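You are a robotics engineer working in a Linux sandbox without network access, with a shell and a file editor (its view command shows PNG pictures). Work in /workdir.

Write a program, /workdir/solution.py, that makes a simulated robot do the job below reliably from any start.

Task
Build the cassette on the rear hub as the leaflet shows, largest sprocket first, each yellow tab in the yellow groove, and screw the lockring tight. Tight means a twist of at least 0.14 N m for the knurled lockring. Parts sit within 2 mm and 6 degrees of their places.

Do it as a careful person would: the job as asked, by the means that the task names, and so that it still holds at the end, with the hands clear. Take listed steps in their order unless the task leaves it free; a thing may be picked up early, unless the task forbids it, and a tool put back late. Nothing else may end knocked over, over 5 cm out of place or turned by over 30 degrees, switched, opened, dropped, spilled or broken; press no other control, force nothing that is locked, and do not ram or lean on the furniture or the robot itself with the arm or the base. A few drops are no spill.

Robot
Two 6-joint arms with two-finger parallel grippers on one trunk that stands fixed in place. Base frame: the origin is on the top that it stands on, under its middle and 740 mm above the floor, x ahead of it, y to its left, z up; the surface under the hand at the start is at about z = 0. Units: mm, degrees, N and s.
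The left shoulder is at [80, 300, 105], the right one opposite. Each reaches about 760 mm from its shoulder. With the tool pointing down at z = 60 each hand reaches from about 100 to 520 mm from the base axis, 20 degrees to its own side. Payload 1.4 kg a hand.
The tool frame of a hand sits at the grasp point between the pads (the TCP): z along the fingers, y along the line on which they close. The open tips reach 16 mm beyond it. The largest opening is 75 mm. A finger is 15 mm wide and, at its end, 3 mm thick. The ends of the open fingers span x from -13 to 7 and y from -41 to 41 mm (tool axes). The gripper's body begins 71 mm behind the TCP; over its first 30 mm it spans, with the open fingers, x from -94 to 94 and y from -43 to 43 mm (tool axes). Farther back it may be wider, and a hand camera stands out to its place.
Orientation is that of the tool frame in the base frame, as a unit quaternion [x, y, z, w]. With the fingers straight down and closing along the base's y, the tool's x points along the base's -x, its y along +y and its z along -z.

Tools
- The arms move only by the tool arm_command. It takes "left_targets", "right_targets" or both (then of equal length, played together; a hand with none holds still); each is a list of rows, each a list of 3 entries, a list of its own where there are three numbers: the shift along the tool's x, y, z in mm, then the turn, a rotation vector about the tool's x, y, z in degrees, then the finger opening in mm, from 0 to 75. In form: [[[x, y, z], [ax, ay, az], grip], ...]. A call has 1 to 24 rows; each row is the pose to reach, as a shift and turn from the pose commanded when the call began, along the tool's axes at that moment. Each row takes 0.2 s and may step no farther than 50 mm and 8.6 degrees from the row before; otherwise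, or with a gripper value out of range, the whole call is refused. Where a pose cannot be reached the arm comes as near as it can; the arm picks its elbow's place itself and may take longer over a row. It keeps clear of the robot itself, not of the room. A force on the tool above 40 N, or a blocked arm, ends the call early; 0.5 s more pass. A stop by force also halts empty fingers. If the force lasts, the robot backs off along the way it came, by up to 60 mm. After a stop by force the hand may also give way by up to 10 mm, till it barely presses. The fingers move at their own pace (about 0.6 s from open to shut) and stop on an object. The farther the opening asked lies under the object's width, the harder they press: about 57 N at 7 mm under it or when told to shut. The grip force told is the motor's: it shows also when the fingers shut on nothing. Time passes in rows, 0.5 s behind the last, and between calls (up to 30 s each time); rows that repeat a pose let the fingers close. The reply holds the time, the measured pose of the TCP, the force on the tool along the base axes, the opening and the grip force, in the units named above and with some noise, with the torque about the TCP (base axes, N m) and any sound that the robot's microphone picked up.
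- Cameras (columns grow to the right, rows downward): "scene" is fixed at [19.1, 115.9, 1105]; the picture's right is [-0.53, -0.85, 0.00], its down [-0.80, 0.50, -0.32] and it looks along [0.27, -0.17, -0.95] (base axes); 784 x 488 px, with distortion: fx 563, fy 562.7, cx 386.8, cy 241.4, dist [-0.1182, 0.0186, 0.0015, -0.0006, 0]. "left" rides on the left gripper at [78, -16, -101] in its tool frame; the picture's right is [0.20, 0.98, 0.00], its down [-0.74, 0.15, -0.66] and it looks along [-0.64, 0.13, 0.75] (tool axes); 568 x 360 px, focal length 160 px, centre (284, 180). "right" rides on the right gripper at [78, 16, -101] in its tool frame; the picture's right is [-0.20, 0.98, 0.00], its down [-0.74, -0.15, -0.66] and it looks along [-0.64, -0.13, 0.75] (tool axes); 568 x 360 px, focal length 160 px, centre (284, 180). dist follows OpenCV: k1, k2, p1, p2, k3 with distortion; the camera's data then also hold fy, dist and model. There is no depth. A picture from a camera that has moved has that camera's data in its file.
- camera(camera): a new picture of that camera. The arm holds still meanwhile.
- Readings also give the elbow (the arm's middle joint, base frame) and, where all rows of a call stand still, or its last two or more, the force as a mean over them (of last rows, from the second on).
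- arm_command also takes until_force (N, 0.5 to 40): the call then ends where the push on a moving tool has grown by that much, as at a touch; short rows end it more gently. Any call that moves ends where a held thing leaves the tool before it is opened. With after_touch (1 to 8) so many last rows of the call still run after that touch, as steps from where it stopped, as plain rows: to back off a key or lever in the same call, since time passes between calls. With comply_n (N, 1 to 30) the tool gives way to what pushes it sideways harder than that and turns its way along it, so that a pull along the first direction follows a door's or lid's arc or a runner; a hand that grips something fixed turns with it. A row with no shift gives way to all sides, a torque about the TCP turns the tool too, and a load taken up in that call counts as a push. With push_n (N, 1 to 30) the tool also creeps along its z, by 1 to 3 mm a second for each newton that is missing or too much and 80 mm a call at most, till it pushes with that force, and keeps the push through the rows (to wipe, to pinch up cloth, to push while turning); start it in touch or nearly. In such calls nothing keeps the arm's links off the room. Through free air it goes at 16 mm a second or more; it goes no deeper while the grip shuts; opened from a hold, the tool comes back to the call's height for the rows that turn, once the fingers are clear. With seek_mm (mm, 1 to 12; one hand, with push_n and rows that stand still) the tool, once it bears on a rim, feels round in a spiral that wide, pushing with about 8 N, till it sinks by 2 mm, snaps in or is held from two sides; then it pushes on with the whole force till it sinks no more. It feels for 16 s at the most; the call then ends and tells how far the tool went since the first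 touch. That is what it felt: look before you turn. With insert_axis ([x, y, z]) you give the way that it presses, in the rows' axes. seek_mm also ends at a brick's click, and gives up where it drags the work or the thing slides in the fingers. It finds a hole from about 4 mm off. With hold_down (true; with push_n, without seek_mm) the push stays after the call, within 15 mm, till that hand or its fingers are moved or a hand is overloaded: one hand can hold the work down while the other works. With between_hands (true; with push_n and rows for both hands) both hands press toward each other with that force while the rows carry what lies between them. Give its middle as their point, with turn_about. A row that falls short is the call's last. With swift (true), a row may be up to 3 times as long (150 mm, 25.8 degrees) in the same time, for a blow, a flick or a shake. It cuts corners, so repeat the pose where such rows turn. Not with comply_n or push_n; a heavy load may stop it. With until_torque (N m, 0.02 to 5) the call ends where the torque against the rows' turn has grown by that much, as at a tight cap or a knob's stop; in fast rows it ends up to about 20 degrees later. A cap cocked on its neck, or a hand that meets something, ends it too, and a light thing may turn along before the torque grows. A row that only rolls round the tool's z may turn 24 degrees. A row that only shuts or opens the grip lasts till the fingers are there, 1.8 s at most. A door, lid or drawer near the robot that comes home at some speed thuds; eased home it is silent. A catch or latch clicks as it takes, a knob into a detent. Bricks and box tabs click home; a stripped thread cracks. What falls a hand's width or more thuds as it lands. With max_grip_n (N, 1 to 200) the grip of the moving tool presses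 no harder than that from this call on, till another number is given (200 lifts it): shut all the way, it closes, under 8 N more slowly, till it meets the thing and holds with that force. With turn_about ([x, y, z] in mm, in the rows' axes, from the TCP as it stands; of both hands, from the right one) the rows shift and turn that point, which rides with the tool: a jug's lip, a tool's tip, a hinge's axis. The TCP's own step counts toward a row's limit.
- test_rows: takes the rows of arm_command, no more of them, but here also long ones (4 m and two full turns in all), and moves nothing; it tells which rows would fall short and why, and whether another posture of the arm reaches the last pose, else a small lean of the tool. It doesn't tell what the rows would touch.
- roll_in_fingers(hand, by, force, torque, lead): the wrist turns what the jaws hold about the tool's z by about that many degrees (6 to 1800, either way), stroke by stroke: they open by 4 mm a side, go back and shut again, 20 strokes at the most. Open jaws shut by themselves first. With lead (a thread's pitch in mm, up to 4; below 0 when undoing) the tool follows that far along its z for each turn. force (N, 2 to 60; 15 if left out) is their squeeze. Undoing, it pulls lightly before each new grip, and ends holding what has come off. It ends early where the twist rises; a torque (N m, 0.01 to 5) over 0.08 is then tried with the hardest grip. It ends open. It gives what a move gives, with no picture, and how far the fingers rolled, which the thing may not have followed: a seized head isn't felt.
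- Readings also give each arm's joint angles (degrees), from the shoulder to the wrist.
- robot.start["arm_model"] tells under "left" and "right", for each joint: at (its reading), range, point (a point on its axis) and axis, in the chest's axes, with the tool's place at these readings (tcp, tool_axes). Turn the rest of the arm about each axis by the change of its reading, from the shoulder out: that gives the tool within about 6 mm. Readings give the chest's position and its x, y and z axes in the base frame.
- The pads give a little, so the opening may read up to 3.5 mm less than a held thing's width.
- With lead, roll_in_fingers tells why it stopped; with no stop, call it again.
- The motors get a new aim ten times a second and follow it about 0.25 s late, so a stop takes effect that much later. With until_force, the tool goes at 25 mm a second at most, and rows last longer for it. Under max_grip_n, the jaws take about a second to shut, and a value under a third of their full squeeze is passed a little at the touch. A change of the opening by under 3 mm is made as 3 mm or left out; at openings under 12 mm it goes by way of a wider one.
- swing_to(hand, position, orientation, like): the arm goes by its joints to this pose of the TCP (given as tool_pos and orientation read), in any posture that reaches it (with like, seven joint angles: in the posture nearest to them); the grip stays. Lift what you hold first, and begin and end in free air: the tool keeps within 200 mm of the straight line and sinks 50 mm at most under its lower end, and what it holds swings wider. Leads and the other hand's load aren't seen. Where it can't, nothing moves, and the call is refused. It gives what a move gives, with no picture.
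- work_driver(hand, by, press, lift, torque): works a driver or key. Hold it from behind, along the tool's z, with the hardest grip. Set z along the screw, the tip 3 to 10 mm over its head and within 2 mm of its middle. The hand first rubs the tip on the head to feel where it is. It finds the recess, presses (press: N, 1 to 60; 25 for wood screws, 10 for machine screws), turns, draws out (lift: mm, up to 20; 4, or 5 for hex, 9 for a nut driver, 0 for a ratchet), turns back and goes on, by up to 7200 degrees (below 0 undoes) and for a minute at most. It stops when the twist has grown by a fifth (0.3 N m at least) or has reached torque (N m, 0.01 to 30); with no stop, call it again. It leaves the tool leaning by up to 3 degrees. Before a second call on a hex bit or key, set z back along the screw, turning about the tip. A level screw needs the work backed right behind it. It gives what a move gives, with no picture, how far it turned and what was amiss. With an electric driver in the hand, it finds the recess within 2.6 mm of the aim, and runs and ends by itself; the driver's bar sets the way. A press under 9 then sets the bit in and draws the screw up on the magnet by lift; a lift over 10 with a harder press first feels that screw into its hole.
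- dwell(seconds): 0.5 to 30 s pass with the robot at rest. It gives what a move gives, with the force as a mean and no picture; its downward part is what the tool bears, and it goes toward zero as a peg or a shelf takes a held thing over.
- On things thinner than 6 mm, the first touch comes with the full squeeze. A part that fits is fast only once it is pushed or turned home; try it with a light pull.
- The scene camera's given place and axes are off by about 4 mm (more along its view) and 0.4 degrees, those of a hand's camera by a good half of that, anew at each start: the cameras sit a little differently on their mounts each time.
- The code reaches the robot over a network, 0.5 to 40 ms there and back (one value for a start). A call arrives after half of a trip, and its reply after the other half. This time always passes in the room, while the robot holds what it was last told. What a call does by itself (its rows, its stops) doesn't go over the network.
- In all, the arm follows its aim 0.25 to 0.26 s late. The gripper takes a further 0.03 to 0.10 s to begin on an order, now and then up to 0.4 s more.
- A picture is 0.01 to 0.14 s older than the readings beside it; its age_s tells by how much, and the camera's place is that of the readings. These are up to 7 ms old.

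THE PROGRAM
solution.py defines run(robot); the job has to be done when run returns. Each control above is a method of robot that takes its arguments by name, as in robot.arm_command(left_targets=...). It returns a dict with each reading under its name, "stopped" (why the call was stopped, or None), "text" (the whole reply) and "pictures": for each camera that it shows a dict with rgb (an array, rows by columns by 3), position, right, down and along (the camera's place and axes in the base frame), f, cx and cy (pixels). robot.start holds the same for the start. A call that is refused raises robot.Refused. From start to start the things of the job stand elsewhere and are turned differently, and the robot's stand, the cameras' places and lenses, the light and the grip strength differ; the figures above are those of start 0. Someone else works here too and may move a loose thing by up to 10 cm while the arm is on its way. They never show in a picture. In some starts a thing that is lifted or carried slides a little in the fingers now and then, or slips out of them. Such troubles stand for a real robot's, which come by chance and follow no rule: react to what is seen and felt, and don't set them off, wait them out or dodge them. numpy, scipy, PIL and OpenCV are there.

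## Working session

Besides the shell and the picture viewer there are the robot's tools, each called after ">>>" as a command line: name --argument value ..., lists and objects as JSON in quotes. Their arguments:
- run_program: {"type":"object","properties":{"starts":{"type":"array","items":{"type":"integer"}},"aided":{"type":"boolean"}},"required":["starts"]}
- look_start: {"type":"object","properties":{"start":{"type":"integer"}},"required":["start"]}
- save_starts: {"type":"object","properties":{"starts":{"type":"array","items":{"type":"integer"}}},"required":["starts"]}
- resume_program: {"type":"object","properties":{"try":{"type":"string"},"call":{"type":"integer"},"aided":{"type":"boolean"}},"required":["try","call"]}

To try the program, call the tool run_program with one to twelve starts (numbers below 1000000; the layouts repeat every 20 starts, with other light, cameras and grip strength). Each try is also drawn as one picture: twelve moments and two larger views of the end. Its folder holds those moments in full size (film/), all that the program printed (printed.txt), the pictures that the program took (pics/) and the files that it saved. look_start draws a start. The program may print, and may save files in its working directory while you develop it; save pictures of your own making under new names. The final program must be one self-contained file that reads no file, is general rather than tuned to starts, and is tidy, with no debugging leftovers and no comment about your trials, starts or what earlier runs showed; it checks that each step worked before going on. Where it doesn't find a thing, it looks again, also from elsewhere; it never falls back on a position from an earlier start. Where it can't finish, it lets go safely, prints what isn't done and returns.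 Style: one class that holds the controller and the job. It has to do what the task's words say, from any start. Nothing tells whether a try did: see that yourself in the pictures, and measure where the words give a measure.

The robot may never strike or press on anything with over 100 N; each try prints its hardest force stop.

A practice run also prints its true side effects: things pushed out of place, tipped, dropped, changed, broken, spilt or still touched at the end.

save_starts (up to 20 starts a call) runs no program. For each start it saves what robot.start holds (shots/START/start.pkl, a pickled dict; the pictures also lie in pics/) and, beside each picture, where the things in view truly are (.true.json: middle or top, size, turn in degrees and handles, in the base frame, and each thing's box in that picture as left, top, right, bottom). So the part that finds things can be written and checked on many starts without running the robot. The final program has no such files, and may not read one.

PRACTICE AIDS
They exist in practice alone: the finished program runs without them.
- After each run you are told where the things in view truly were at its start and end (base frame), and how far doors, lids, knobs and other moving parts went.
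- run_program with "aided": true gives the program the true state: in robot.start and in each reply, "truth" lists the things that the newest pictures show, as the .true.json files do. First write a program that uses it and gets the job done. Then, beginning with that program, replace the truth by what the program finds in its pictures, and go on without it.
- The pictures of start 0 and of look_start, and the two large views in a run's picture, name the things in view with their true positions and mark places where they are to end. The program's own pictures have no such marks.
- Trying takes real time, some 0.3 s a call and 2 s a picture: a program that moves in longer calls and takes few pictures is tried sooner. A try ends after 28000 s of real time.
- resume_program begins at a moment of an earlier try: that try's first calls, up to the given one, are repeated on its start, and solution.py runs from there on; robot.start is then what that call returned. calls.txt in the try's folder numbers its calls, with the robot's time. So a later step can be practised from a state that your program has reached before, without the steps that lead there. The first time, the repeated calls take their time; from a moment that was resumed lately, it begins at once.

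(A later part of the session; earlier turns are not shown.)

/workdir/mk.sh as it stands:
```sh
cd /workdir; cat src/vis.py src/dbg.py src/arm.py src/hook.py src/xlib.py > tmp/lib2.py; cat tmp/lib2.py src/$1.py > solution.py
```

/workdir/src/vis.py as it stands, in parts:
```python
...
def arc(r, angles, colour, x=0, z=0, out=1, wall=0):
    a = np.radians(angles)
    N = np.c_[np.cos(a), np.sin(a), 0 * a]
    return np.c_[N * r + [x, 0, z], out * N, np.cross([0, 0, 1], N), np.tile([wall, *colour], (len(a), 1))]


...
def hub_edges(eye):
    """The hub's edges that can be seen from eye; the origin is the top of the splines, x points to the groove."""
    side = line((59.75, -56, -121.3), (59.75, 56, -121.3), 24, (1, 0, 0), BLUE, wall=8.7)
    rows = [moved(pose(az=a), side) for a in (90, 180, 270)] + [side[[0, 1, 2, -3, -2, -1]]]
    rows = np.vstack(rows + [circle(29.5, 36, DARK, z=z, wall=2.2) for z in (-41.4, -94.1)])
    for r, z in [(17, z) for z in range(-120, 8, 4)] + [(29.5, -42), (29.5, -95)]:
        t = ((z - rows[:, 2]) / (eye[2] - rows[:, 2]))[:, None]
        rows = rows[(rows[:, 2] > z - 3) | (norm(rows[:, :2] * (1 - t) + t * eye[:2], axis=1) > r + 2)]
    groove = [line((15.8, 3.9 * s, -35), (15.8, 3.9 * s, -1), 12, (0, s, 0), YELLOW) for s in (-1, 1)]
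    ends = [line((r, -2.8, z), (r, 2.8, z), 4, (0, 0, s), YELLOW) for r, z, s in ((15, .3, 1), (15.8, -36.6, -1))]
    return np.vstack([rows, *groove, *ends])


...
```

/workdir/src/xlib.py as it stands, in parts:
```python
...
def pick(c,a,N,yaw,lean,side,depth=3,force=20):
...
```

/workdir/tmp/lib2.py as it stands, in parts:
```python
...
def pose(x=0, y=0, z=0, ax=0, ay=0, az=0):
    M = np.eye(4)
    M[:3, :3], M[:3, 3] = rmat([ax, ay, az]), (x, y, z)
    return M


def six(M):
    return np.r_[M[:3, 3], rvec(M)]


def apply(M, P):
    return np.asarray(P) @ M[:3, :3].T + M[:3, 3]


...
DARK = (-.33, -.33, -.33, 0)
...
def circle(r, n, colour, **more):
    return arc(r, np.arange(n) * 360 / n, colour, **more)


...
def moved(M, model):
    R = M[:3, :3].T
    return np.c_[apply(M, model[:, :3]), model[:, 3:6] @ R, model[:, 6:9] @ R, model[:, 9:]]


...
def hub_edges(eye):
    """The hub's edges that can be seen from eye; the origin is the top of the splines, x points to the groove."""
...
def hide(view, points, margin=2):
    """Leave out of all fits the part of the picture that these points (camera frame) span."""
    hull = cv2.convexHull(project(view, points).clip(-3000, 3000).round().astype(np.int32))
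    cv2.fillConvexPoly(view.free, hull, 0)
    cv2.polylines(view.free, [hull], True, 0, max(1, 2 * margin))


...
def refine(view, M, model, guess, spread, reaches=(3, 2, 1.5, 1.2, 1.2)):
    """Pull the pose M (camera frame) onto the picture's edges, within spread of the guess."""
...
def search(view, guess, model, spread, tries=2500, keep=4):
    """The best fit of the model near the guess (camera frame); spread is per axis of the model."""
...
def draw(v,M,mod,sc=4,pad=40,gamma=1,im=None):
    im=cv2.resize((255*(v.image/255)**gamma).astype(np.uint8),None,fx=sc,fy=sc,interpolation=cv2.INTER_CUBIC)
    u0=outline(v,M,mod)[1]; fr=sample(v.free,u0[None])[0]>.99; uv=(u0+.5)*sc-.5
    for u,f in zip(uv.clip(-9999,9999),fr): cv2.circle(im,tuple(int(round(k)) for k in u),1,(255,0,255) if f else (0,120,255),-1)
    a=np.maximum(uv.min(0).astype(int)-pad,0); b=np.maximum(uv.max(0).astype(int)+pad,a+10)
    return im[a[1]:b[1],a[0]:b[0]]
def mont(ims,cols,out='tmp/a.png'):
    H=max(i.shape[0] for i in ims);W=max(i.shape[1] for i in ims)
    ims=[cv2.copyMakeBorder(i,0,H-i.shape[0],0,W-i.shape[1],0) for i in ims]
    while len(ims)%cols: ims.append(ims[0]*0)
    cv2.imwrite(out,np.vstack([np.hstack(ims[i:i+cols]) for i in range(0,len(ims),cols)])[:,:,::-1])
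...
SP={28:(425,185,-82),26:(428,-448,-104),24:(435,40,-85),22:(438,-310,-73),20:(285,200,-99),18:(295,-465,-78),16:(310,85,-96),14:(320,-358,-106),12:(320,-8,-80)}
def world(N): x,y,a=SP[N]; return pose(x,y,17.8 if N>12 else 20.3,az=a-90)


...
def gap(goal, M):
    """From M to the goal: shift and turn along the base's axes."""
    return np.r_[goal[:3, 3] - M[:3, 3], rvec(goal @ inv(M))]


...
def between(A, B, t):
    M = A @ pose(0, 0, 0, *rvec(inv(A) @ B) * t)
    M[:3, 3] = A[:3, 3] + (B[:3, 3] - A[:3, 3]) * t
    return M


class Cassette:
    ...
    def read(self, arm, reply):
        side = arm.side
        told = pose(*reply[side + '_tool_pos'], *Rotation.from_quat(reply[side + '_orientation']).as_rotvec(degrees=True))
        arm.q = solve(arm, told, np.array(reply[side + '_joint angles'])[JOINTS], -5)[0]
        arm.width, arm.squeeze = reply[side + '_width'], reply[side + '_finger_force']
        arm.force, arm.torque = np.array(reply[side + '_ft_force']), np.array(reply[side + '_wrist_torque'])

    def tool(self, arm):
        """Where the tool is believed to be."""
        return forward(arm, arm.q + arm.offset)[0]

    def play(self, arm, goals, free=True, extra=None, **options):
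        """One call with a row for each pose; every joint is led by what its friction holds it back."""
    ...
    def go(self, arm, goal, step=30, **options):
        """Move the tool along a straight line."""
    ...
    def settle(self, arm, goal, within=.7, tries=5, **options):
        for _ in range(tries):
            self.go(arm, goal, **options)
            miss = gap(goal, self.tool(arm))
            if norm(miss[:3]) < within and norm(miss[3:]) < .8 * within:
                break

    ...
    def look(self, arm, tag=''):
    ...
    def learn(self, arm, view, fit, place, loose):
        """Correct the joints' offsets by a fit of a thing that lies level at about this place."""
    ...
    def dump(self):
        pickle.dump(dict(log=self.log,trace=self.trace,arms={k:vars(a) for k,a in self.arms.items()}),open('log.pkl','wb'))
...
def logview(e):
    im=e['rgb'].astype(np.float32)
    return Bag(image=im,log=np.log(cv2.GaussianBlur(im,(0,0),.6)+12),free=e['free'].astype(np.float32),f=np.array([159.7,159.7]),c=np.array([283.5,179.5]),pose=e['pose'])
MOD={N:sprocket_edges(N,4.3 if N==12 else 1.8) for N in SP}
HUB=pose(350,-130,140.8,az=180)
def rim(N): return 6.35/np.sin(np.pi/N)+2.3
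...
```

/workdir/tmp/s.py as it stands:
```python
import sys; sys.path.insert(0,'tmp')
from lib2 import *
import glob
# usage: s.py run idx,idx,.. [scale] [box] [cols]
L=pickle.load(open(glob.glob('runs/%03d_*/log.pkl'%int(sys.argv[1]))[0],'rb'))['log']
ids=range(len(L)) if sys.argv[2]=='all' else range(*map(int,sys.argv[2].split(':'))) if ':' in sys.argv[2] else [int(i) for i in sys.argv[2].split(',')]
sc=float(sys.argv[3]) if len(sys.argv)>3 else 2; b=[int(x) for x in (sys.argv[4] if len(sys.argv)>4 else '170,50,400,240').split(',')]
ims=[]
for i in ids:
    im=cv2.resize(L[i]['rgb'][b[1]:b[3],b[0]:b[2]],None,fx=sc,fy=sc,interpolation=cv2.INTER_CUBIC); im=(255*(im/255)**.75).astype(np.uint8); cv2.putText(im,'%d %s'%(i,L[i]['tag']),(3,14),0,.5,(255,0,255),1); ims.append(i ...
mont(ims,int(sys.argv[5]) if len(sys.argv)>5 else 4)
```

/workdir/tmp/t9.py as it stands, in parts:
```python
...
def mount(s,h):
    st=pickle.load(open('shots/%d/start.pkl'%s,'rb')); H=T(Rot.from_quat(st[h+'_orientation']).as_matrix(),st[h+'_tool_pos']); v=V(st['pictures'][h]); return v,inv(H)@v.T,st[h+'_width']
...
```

View /workdir/tmp/a.png

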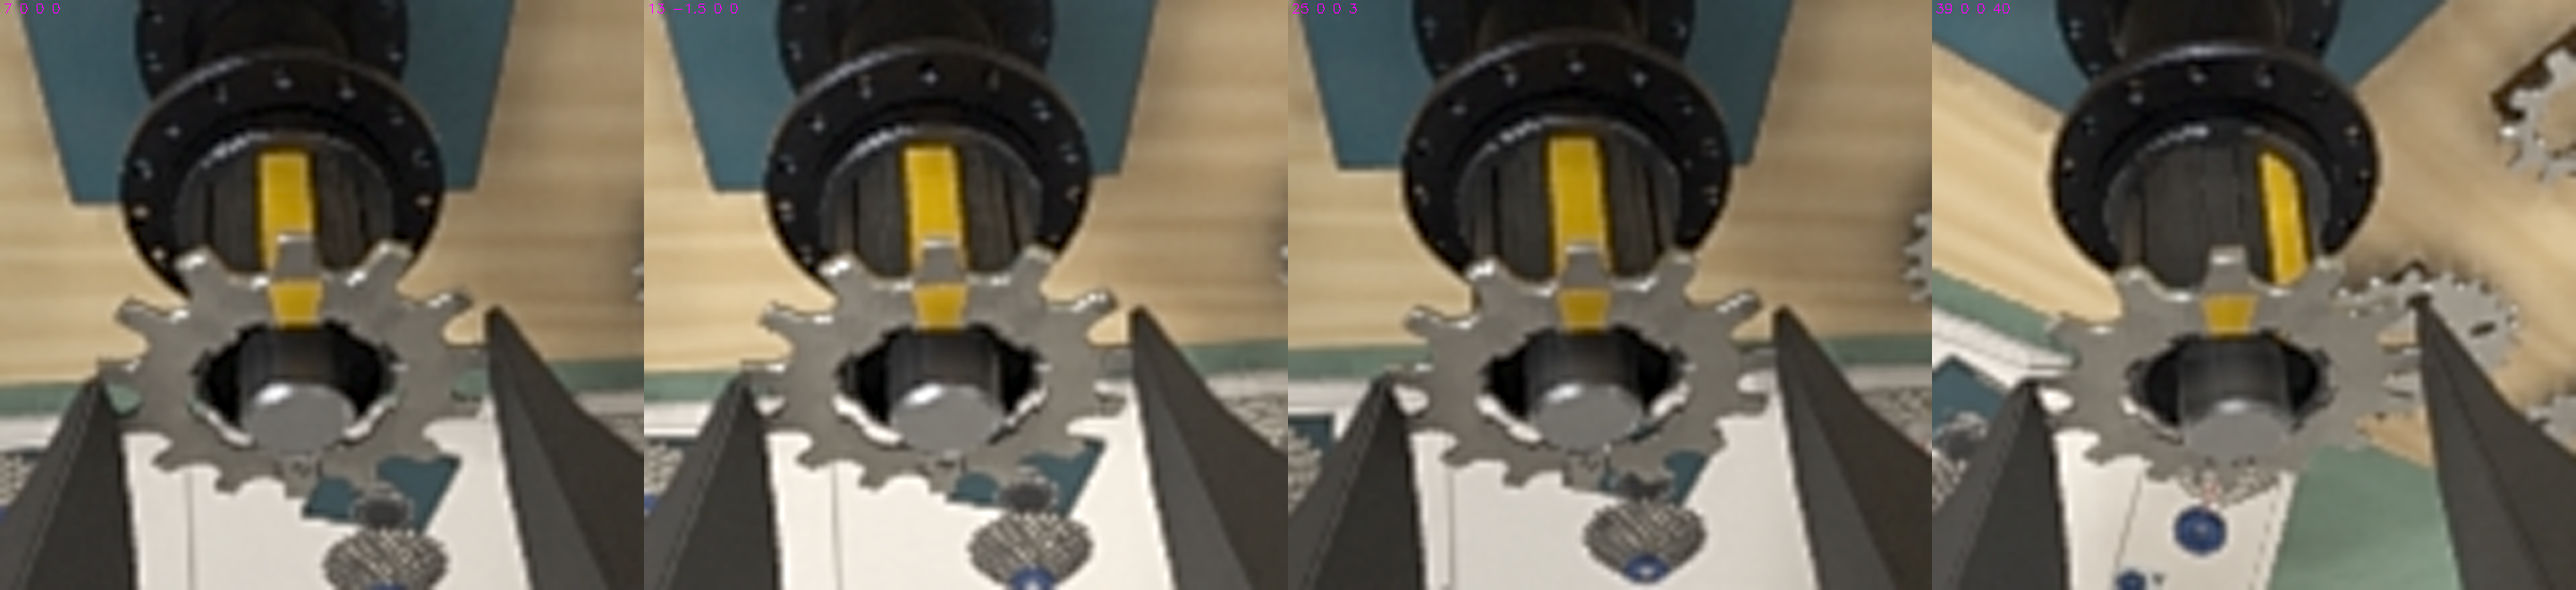

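```bash
cd /workdir; cat > tmp/t19.py <<'E'
import sys; sys.path.insert(0,'tmp')
from lib2 import *
L=pickle.load(open('runs/012_start0/log.pkl','rb'))['log']; N=14; D=[]
cor=dict(zip(SP,[[0.1,.15,.01],[.29,-.16,.03],[.03,-.05,.1],[.33,.15,.07],[0,0,0],[-.25,-.24,.03],[.02,.21,-.11],[.03,.09,-.08],[-.28,-.38,-.09]]))
board=np.vstack([moved(inv(HUB)@world(n)@pose(cor[n][0],cor[n][1],az=cor[n][2]),MOD[n]) for n in (22,24,26,28,12,16,20)]); board[:,13]=0
for e in L[6:30]:
    t=e['truth']; t=t['things'] if isinstance(t,dict) else t; t=[x for x in t if x['name'].startswith('fourteen')]
    t=t[0]; W=pose(*t['centre'],az=t['yaw']-90)@pose(z=.9); v=logview(e)
    f=search(v,inv(v.pose)@W,MOD[N],(1.5,1.5,1.5,1,1,1),tries=1000); hide(v,apply(f.M,circle(rim(N)+1,24,DARK)[:,:3])); M=inv(v.pose)@HUB
    hm=hub_edges(inv(M)[:3,3]); h=search(v,M,hm,(1,1,1,.3,.3,.3),tries=500)
    b=refine(v,h.M,board,h.M,np.array([5,5,5,2,2,2]))
    D.append(np.r_[six(inv(b.M)@h.M),six(inv(b.M)@f.M)-six(inv(HUB)@W),h.swell,f.swell,b.swell,b.score])
D=np.array(D); print(len(D),D.mean(0),D.std(0),sep='\n')
v.free[:]=1
mont([draw(v,f.M,MOD[N],8,20),draw(v,b.M,hm,5,20,.6),draw(v,h.M,hm,5,20,.6)],3)
E
python tmp/t19.py
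```

```text
24
[-1.67 -0.   -0.24  0.02 -0.88  0.02 -0.1   0.02 -0.54 -0.14 -0.49  0.06  0.06  0.    0.01  0.62]
[0.24 0.1  0.21 0.04 0.08 0.05 0.47 0.28 0.5  0.37 0.34 0.29 0.04 0.07 0.01 0.01]
```

View /workdir/tmp/a.png

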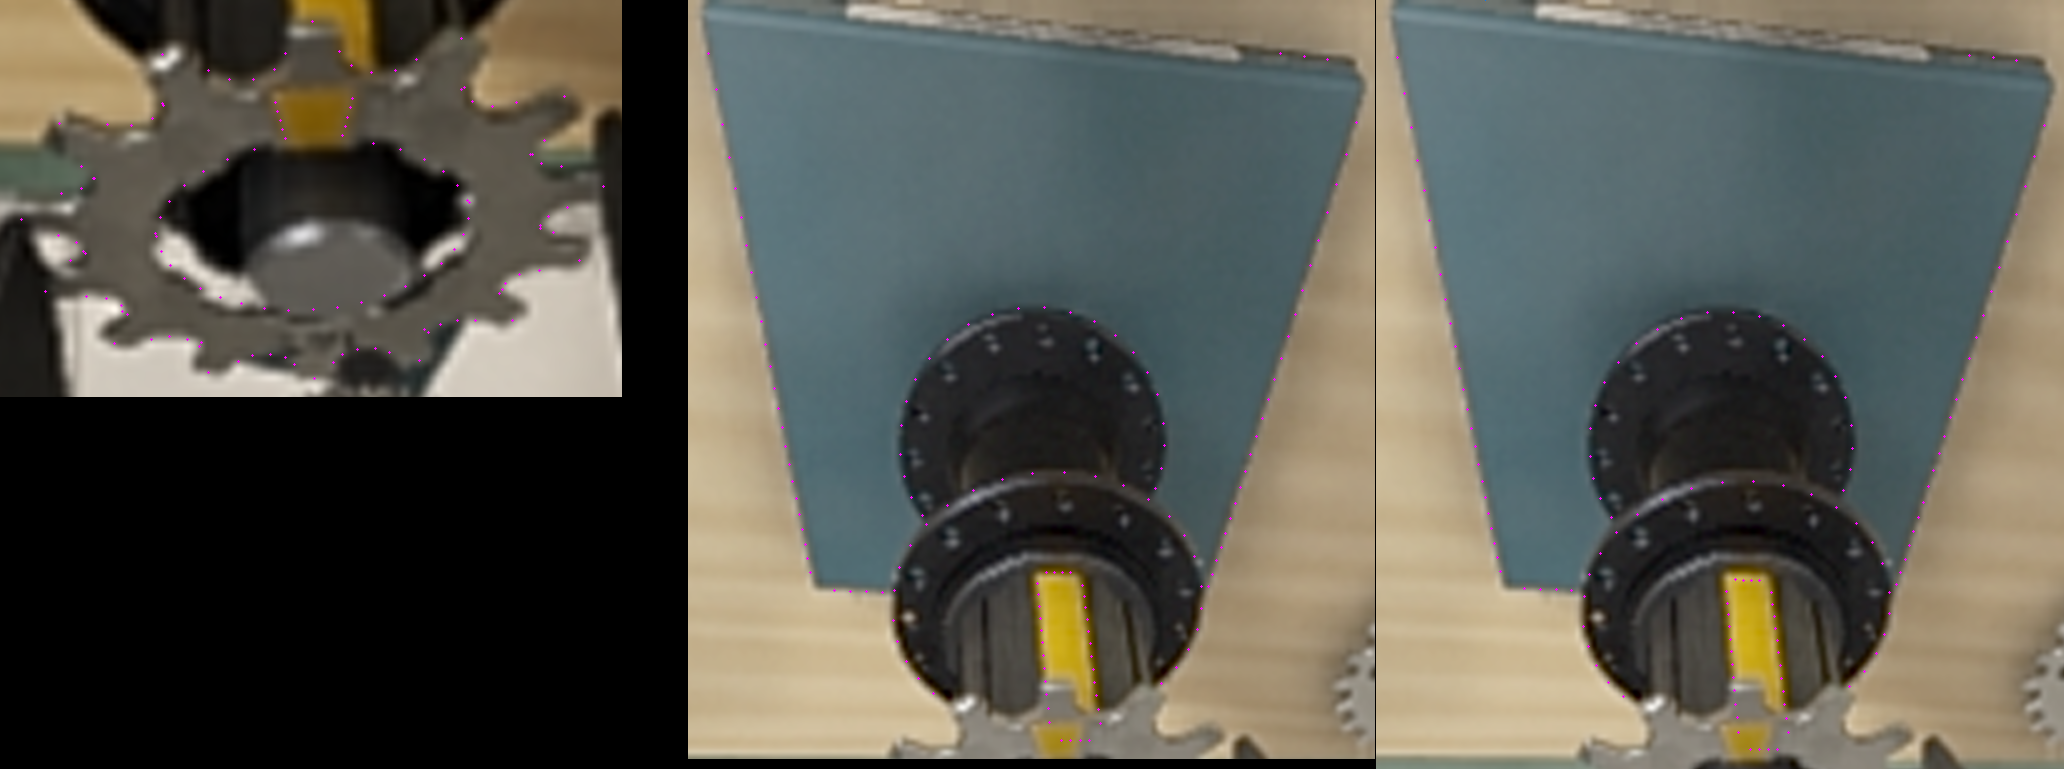

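```bash
cd /workdir; python - <<'E'
s=open('src/vis.py').read()
s=s.replace('''    rows = np.vstack(rows + [circle(29.5, 36, DARK, z=z, wall=2.2) for z in (-41.4, -94.1)])
''','''    flanks = np.degrees(np.arctan2(eye[1], eye[0])) + np.r_[45:131:12, -45:-131:-12]
    rows = np.vstack(rows + [arc(29.5, flanks, DARK, z=z, wall=2.2) for z in (-41.4, -94.1)])
''').replace("(r, 2.8, z), 4,","(r, 2.8, z), 8,")
open('src/vis.py','w').write(s)
E
sh mk.sh x4; python tmp/t19.py; cat > tmp/t20.py <<'E'
import sys; sys.path.insert(0,'tmp')
from lib2 import *
L=pickle.load(open('runs/008_start0/log.pkl','rb')); cams=pickle.load(open('tmp/cams8.pkl','rb'))
for i in [0,1,2,3,4,6,17,18,19,20,21]:
    v=logview(L['log'][i]); M=inv(cams[i])@HUB; h=search(v,M,hub_edges(inv(M)[:3,3]),(2,2,2,.5,.5,.5)); print(i,six(inv(M)@h.M),np.sqrt(np.diag(h.cov)),round(h.score,2),round(h.rms,2),round(h.swell,2))
E
python tmp/t20.py
```

```text
24
[-0.86  0.06 -0.52 -0.01 -0.44  0.01 -0.1   0.03 -0.53 -0.14 -0.49  0.06  0.1   0.    0.01  0.62]
[0.24 0.08 0.2  0.03 0.1  0.04 0.47 0.28 0.5  0.37 0.34 0.29 0.04 0.07 0.01 0.01]
0 [-0.04 -0.71 -1.07  0.19  0.03 -0.  ] [0.67 0.42 1.04 0.16 0.2  0.24] 0.99 0.16 0.16
1 [ 0.02 -0.05 -0.26  0.09 -0.01 -0.04] [0.66 0.4  0.81 0.14 0.18 0.3 ] 1.0 0.14 0.1
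2 [ 0.82  0.46  0.74 -0.09  0.07 -0.08] [0.55 0.41 0.7  0.37 0.2  0.54] 1.0 0.12 0.02
3 [ 0.37 -0.29  0.1   0.02  0.1  -0.5 ] [0.73 0.41 0.4  0.15 0.18 0.39] 1.0 0.17 0.04
4 [-0.09  1.07  0.45 -0.01 -0.15 -0.17] [0.8  0.78 0.42 0.23 0.21 0.39] 1.0 0.14 0.03
6 [-0.33  0.07 -0.74 -0.06 -0.08 -0.09] [0.75 0.25 0.87 0.11 0.21 0.21] 1.0 0.15 0.09
17 [-0.85  1.49 -0.81 -0.59 -0.33  0.01] [0.58 1.07 0.76 0.34 0.19 0.29] 0.95 0.22 0.13
18 [-0.15  0.26  0.28 -0.06 -0.04 -0.07] [0.48 0.66 0.65 0.19 0.14 0.26] 0.98 0.19 0.02
19 [ 0.77 -0.76 -0.13  0.25 -0.02  0.25] [0.55 0.72 0.42 0.2  0.13 0.53] 0.96 0.17 -0.05
20 [ 0.19 -0.55  0.49  0.1   0.05  0.29] [0.46 0.56 0.68 0.2  0.13 0.71] 0.95 0.19 -0.04
21 [-0.49  0.    0.09 -0.07 -0.17 -0.28] [0.79 0.84 0.51 0.23 0.19 0.37] 1.0 0.14 -0.01
```

```bash
cd /workdir; cat >> src/xlib.py <<'E'
COR=dict(zip(SP,[[0.1,.15,.01],[.29,-.16,.03],[.03,-.05,.1],[.33,.15,.07],[0,0,0],[-.25,-.24,.03],[.02,.21,-.11],[.03,.09,-.08],[-.28,-.38,-.09]]))
def boardmodel(skip):
    b=np.vstack([moved(inv(HUB)@world(n)@pose(COR[n][0],COR[n][1],az=COR[n][2]),MOD[n]) for n in SP if n not in skip]); b[:,13]=0; return b
def measure(c,a,N,G,tag,wide=False,held=True):
    v=c.look(a,tag); f=None
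    if held:
        f=search(v,inv(a.mount)@inv(G),MOD[N],(.7,.7,.7,2,2,1),tries=800); G=inv(a.mount@f.M)
        hide(v,apply(f.M,circle(rim(N)+1,24,DARK)[:,:3]))
    else: hide(v,apply(inv(v.pose)@HUB,circle(rim(N)+6,24,DARK)[:,:3]))
    M=inv(v.pose)@HUB
    h=search(v,M,hub_edges(inv(M)[:3,3]),(6,6,5,1,1,1.5) if wide else (1,1,1,.3,.3,.3),tries=3000 if wide else 500)
    h=refine(v,h.M,boardmodel([N]),h.M,np.array([3,3,3,1,1,1])); c.learn(a,v,h,HUB,(.1,.1))
    return G,six(inv(HUB)@c.tool(a)@inv(G)),f and f.score
def path(keys,step=1.2,astep=2):
    out=[]
    for A,B in zip(keys,keys[1:]):
        w=gap(B,A); n=int(np.ceil(max(.5,norm(w[:3])/step,norm(w[3:])/astep))); out+=[between(A,B,(k+1)/n) for k in range(n)]
    return out
def follow(c,a,parts,G,**kw):
    P=path(parts,**kw)
    for k in range(0,len(P),24): c.play(a,[p@G for p in P[k:k+24]],free=False)
def tipped(u,theta,off,z,t=1.8): return pose(az=u)@pose(off,0,z,ay=theta)@pose(az=-u)@pose(z=t)
E
cat > src/x4.py <<'E'
def run(robot):
    c=Cassette(robot)
    try: test(c)
    finally: c.dump()
def test(c):
    a=c.arms['right']; N=14
    G=pick(c,a,N,10,20,0,4,200)
    c.go(a,pose(350,-290,175,az=180)@G)
    c.go(a,pose(z=35)@HUB@G); G,rel,s=measure(c,a,N,G,'above',True)
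    c.go(a,pose(z=18)@HUB@G); G,rel,s=measure(c,a,N,G,'above',True)
    def out():
        rel=inv(HUB)@c.tool(a)@inv(G)
        if rel[2,3]<0: follow(c,a,[HUB@rel,HUB@pose(z=rel[2,3]),HUB@pose(z=9)],G,step=1)
        else: c.go(a,pose(z=9-rel[2,3])@c.tool(a),step=2,free=False)
    T=[('level',0,0,0)]*4+[('hook',u,dx,dy) for u in (0,180,90) for dx,dy in ((0,0),(0,1.5),(0,-1.5))]+[('seek',0,dx,dy) for dx,dy in ((0,0),(2,0),(0,2))]
    for mode,u,dx,dy in T:
        P=HUB@pose(az=u)@pose(dx,dy)@pose(az=-u); S=P@(tipped(u,12,2.5,6) if mode=='hook' else pose(z=4))
        c.go(a,pose(z=2)@S@G,step=3); G,rel,s=measure(c,a,N,G,'')
        c.settle(a,S@G,1,3,step=3); F0=a.force; mid=''
        if mode=='level': c.go(a,pose(z=-7)@P@G,step=1,free=False)
        if mode=='hook':
            follow(c,a,[S,P@tipped(u,12,2.5,-2),P@tipped(u,12,-3,-4)],G); mid=six(inv(HUB)@c.tool(a)@inv(G)).round(1)
            follow(c,a,[P@tipped(u,12,-3,-4),P@tipped(u,0,-3,-7),P@tipped(u,0,0,-10)],G)
        if mode=='seek':
            r=c.robot.arm_command(right_targets=[[[0,0,0],[0,0,0],0]]*4,push_n=8,seek_mm=3,insert_axis=(c.tool(a)[:3,:3].T@[0,0,-1]).tolist()); c.read(a,r); a.aim=a.q.copy(); mid=r['text'][:230]
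        G2,rel,s=measure(c,a,N,G,'%s %g %g'%(mode,u,dy))
        print((mode,u,dx,dy),mid,'to',rel.round(1),'slip',six(G@inv(G2))[3:].round(0),'F',(a.force-F0).round(0),round(s,2)); G=G2
        out()
        if s<.4: return
E
sh mk.sh x4; python -c "import solution"
```

```text
(no output)
```

>>> run_program --starts '[0]' --aided true

```text
start 0: the program ran to its end; ended at 46 s after 42 calls; force stops 0; side effects: none; picture: runs/013_start0/film.png
truly, at the start (base frame, mm): twenty eight tooth sprocket middle [425.0, 185.0, 17.0], turned -82.0 degrees; cassette spacer middle [226.0, 94.0, 17.0], turned -90.0 degrees; twenty six tooth sprocket middle [428.0, -448.0, 17.0], turned -104.0 degrees; cassette spacer middle [226.0, 19.0, 17.0], turned -90.0 degrees; twenty four tooth sprocket middle [435.0, 40.0, 17.0], turned -85.0 degrees; cassette spacer middle [226.0, -56.0, 17.0], turned -90.0 degrees; twenty two tooth sprocket middle [438.0, -310.0, 17.0], turned -73.0 degrees; cassette spacer middle [226.0, -131.0, 17.0], turned -90.0 degrees; twenty tooth sprocket middle [285.0, 200.0, 17.0], turned -99.0 degrees; cassette spacer middle [226.0, -206.0, 17.0], turned -90.0 degrees; eighteen tooth sprocket middle [295.0, -465.0, 17.0], turned -78.0 degrees; cassette spacer middle [226.0, -281.0, 17.0], turned -90.0 degrees; sixteen tooth sprocket middle [310.0, 85.0, 17.0], turned -96.0 degrees; cassette spacer middle [226.0, -356.0, 17.0], turned -90.0 degrees; fourteen tooth sprocket middle [320.0, -358.0, 17.0], turned -106.0 degrees; twelve tooth sprocket middle [320.0, -8.0, 18.0], turned -80.0 degrees
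truly, at the end (base frame, mm): twenty eight tooth sprocket middle [425.0, 185.0, 17.0], turned -82.0 degrees; cassette spacer middle [226.0, 94.0, 17.0], turned -90.0 degrees; twenty six tooth sprocket middle [428.0, -448.0, 17.0], turned -104.0 degrees; cassette spacer middle [226.0, 19.0, 17.0], turned -90.0 degrees; twenty four tooth sprocket middle [435.0, 40.0, 17.0], turned -85.0 degrees; cassette spacer middle [226.0, -56.0, 17.0], turned -90.0 degrees; twenty two tooth sprocket middle [438.0, -310.0, 17.0], turned -73.0 degrees; cassette spacer middle [226.0, -131.0, 17.0], turned -90.0 degrees; twenty tooth sprocket middle [285.0, 200.0, 17.0], turned -99.0 degrees; cassette spacer middle [226.0, -206.0, 17.0], turned -90.0 degrees; eighteen tooth sprocket middle [295.0, -465.0, 17.0], turned -78.0 degrees; cassette spacer middle [226.0, -281.0, 17.0], turned -90.0 degrees; sixteen tooth sprocket middle [310.0, 85.0, 17.0], turned -96.0 degrees; fourteen tooth sprocket middle [322.0, -351.0, 17.0], turned -103.0 degrees; twelve tooth sprocket middle [320.0, -7.0, 18.0], turned -80.0 degrees; knurled lockring middle [329.0, -265.0, 15.0], turned 86.0 degrees
see 14 0.84 0.21 [ 0.   -0.04 -0.11 -0.09 -0.27 -0.05]
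see 14 0.84 0.23 [-0.17 -0.05  0.12  0.01 -0.04  0.01]
at [-0.41  0.81  2.28 -0.1   0.44  0.1 ]
width 0.0 42.2 14.836640967211832
inhand 0.88 0.22 [ 0.28 -8.15  0.47  0.54  0.08  3.17]
inhand 0.21 0.3 [ 2.35 -2.04  1.73  0.31  1.85 -0.44]
tip in part [ -0.47 -11.75   0.03]
('level', 0, 0, 0)  to [-0.8  1.1  0.1 -1.6 -1.  -1.9] slip [-2. -2. -2.] F [ 1. -0. -1.] 0.5
('level', 0, 0, 0)  to [ 0.4  0.3  1.  -0.9 -2.9 -0.9] slip [-1. -3. -1.] F [3. 0. 3.] 0.49
('level', 0, 0, 0)  to [-10.8  -5.2   1.1  -4.9   1.1  -2.3] slip [-3. -2. -2.] F [2. 1. 5.] 0.36
```

```bash
cd /workdir; tail -n +7 runs/013_start0/printed.txt | head -12
```

```text
tip in part [ -0.47 -11.75   0.03]
('level', 0, 0, 0)  to [-0.8  1.1  0.1 -1.6 -1.  -1.9] slip [-2. -2. -2.] F [ 1. -0. -1.] 0.5
('level', 0, 0, 0)  to [ 0.4  0.3  1.  -0.9 -2.9 -0.9] slip [-1. -3. -1.] F [3. 0. 3.] 0.49
('level', 0, 0, 0)  to [-10.8  -5.2   1.1  -4.9   1.1  -2.3] slip [-3. -2. -2.] F [2. 1. 5.] 0.36
```

```bash
cd /workdir; python tmp/s.py 13 1,2,3 5 220,110,350,210 3; head -20 runs/013_start0/calls.txt | cut -c1-150
```

```text
1 1.9 s arm_command
2 1.9 s camera
3 3.2 s arm_command
4 3.9 s arm_command
5 4.0 s camera
6 5.4 s arm_command
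7 6.2 s arm_command
8 7.1 s arm_command
9 7.8 s arm_command
10 10.4 s arm_command
11 12.1 s arm_command
12 12.2 s camera
13 13.8 s arm_command
14 13.8 s camera
15 15.8 s arm_command
16 17.9 s arm_command
17 18.0 s camera
18 19.3 s arm_command
19 19.3 s camera
20 21.0 s arm_command
```

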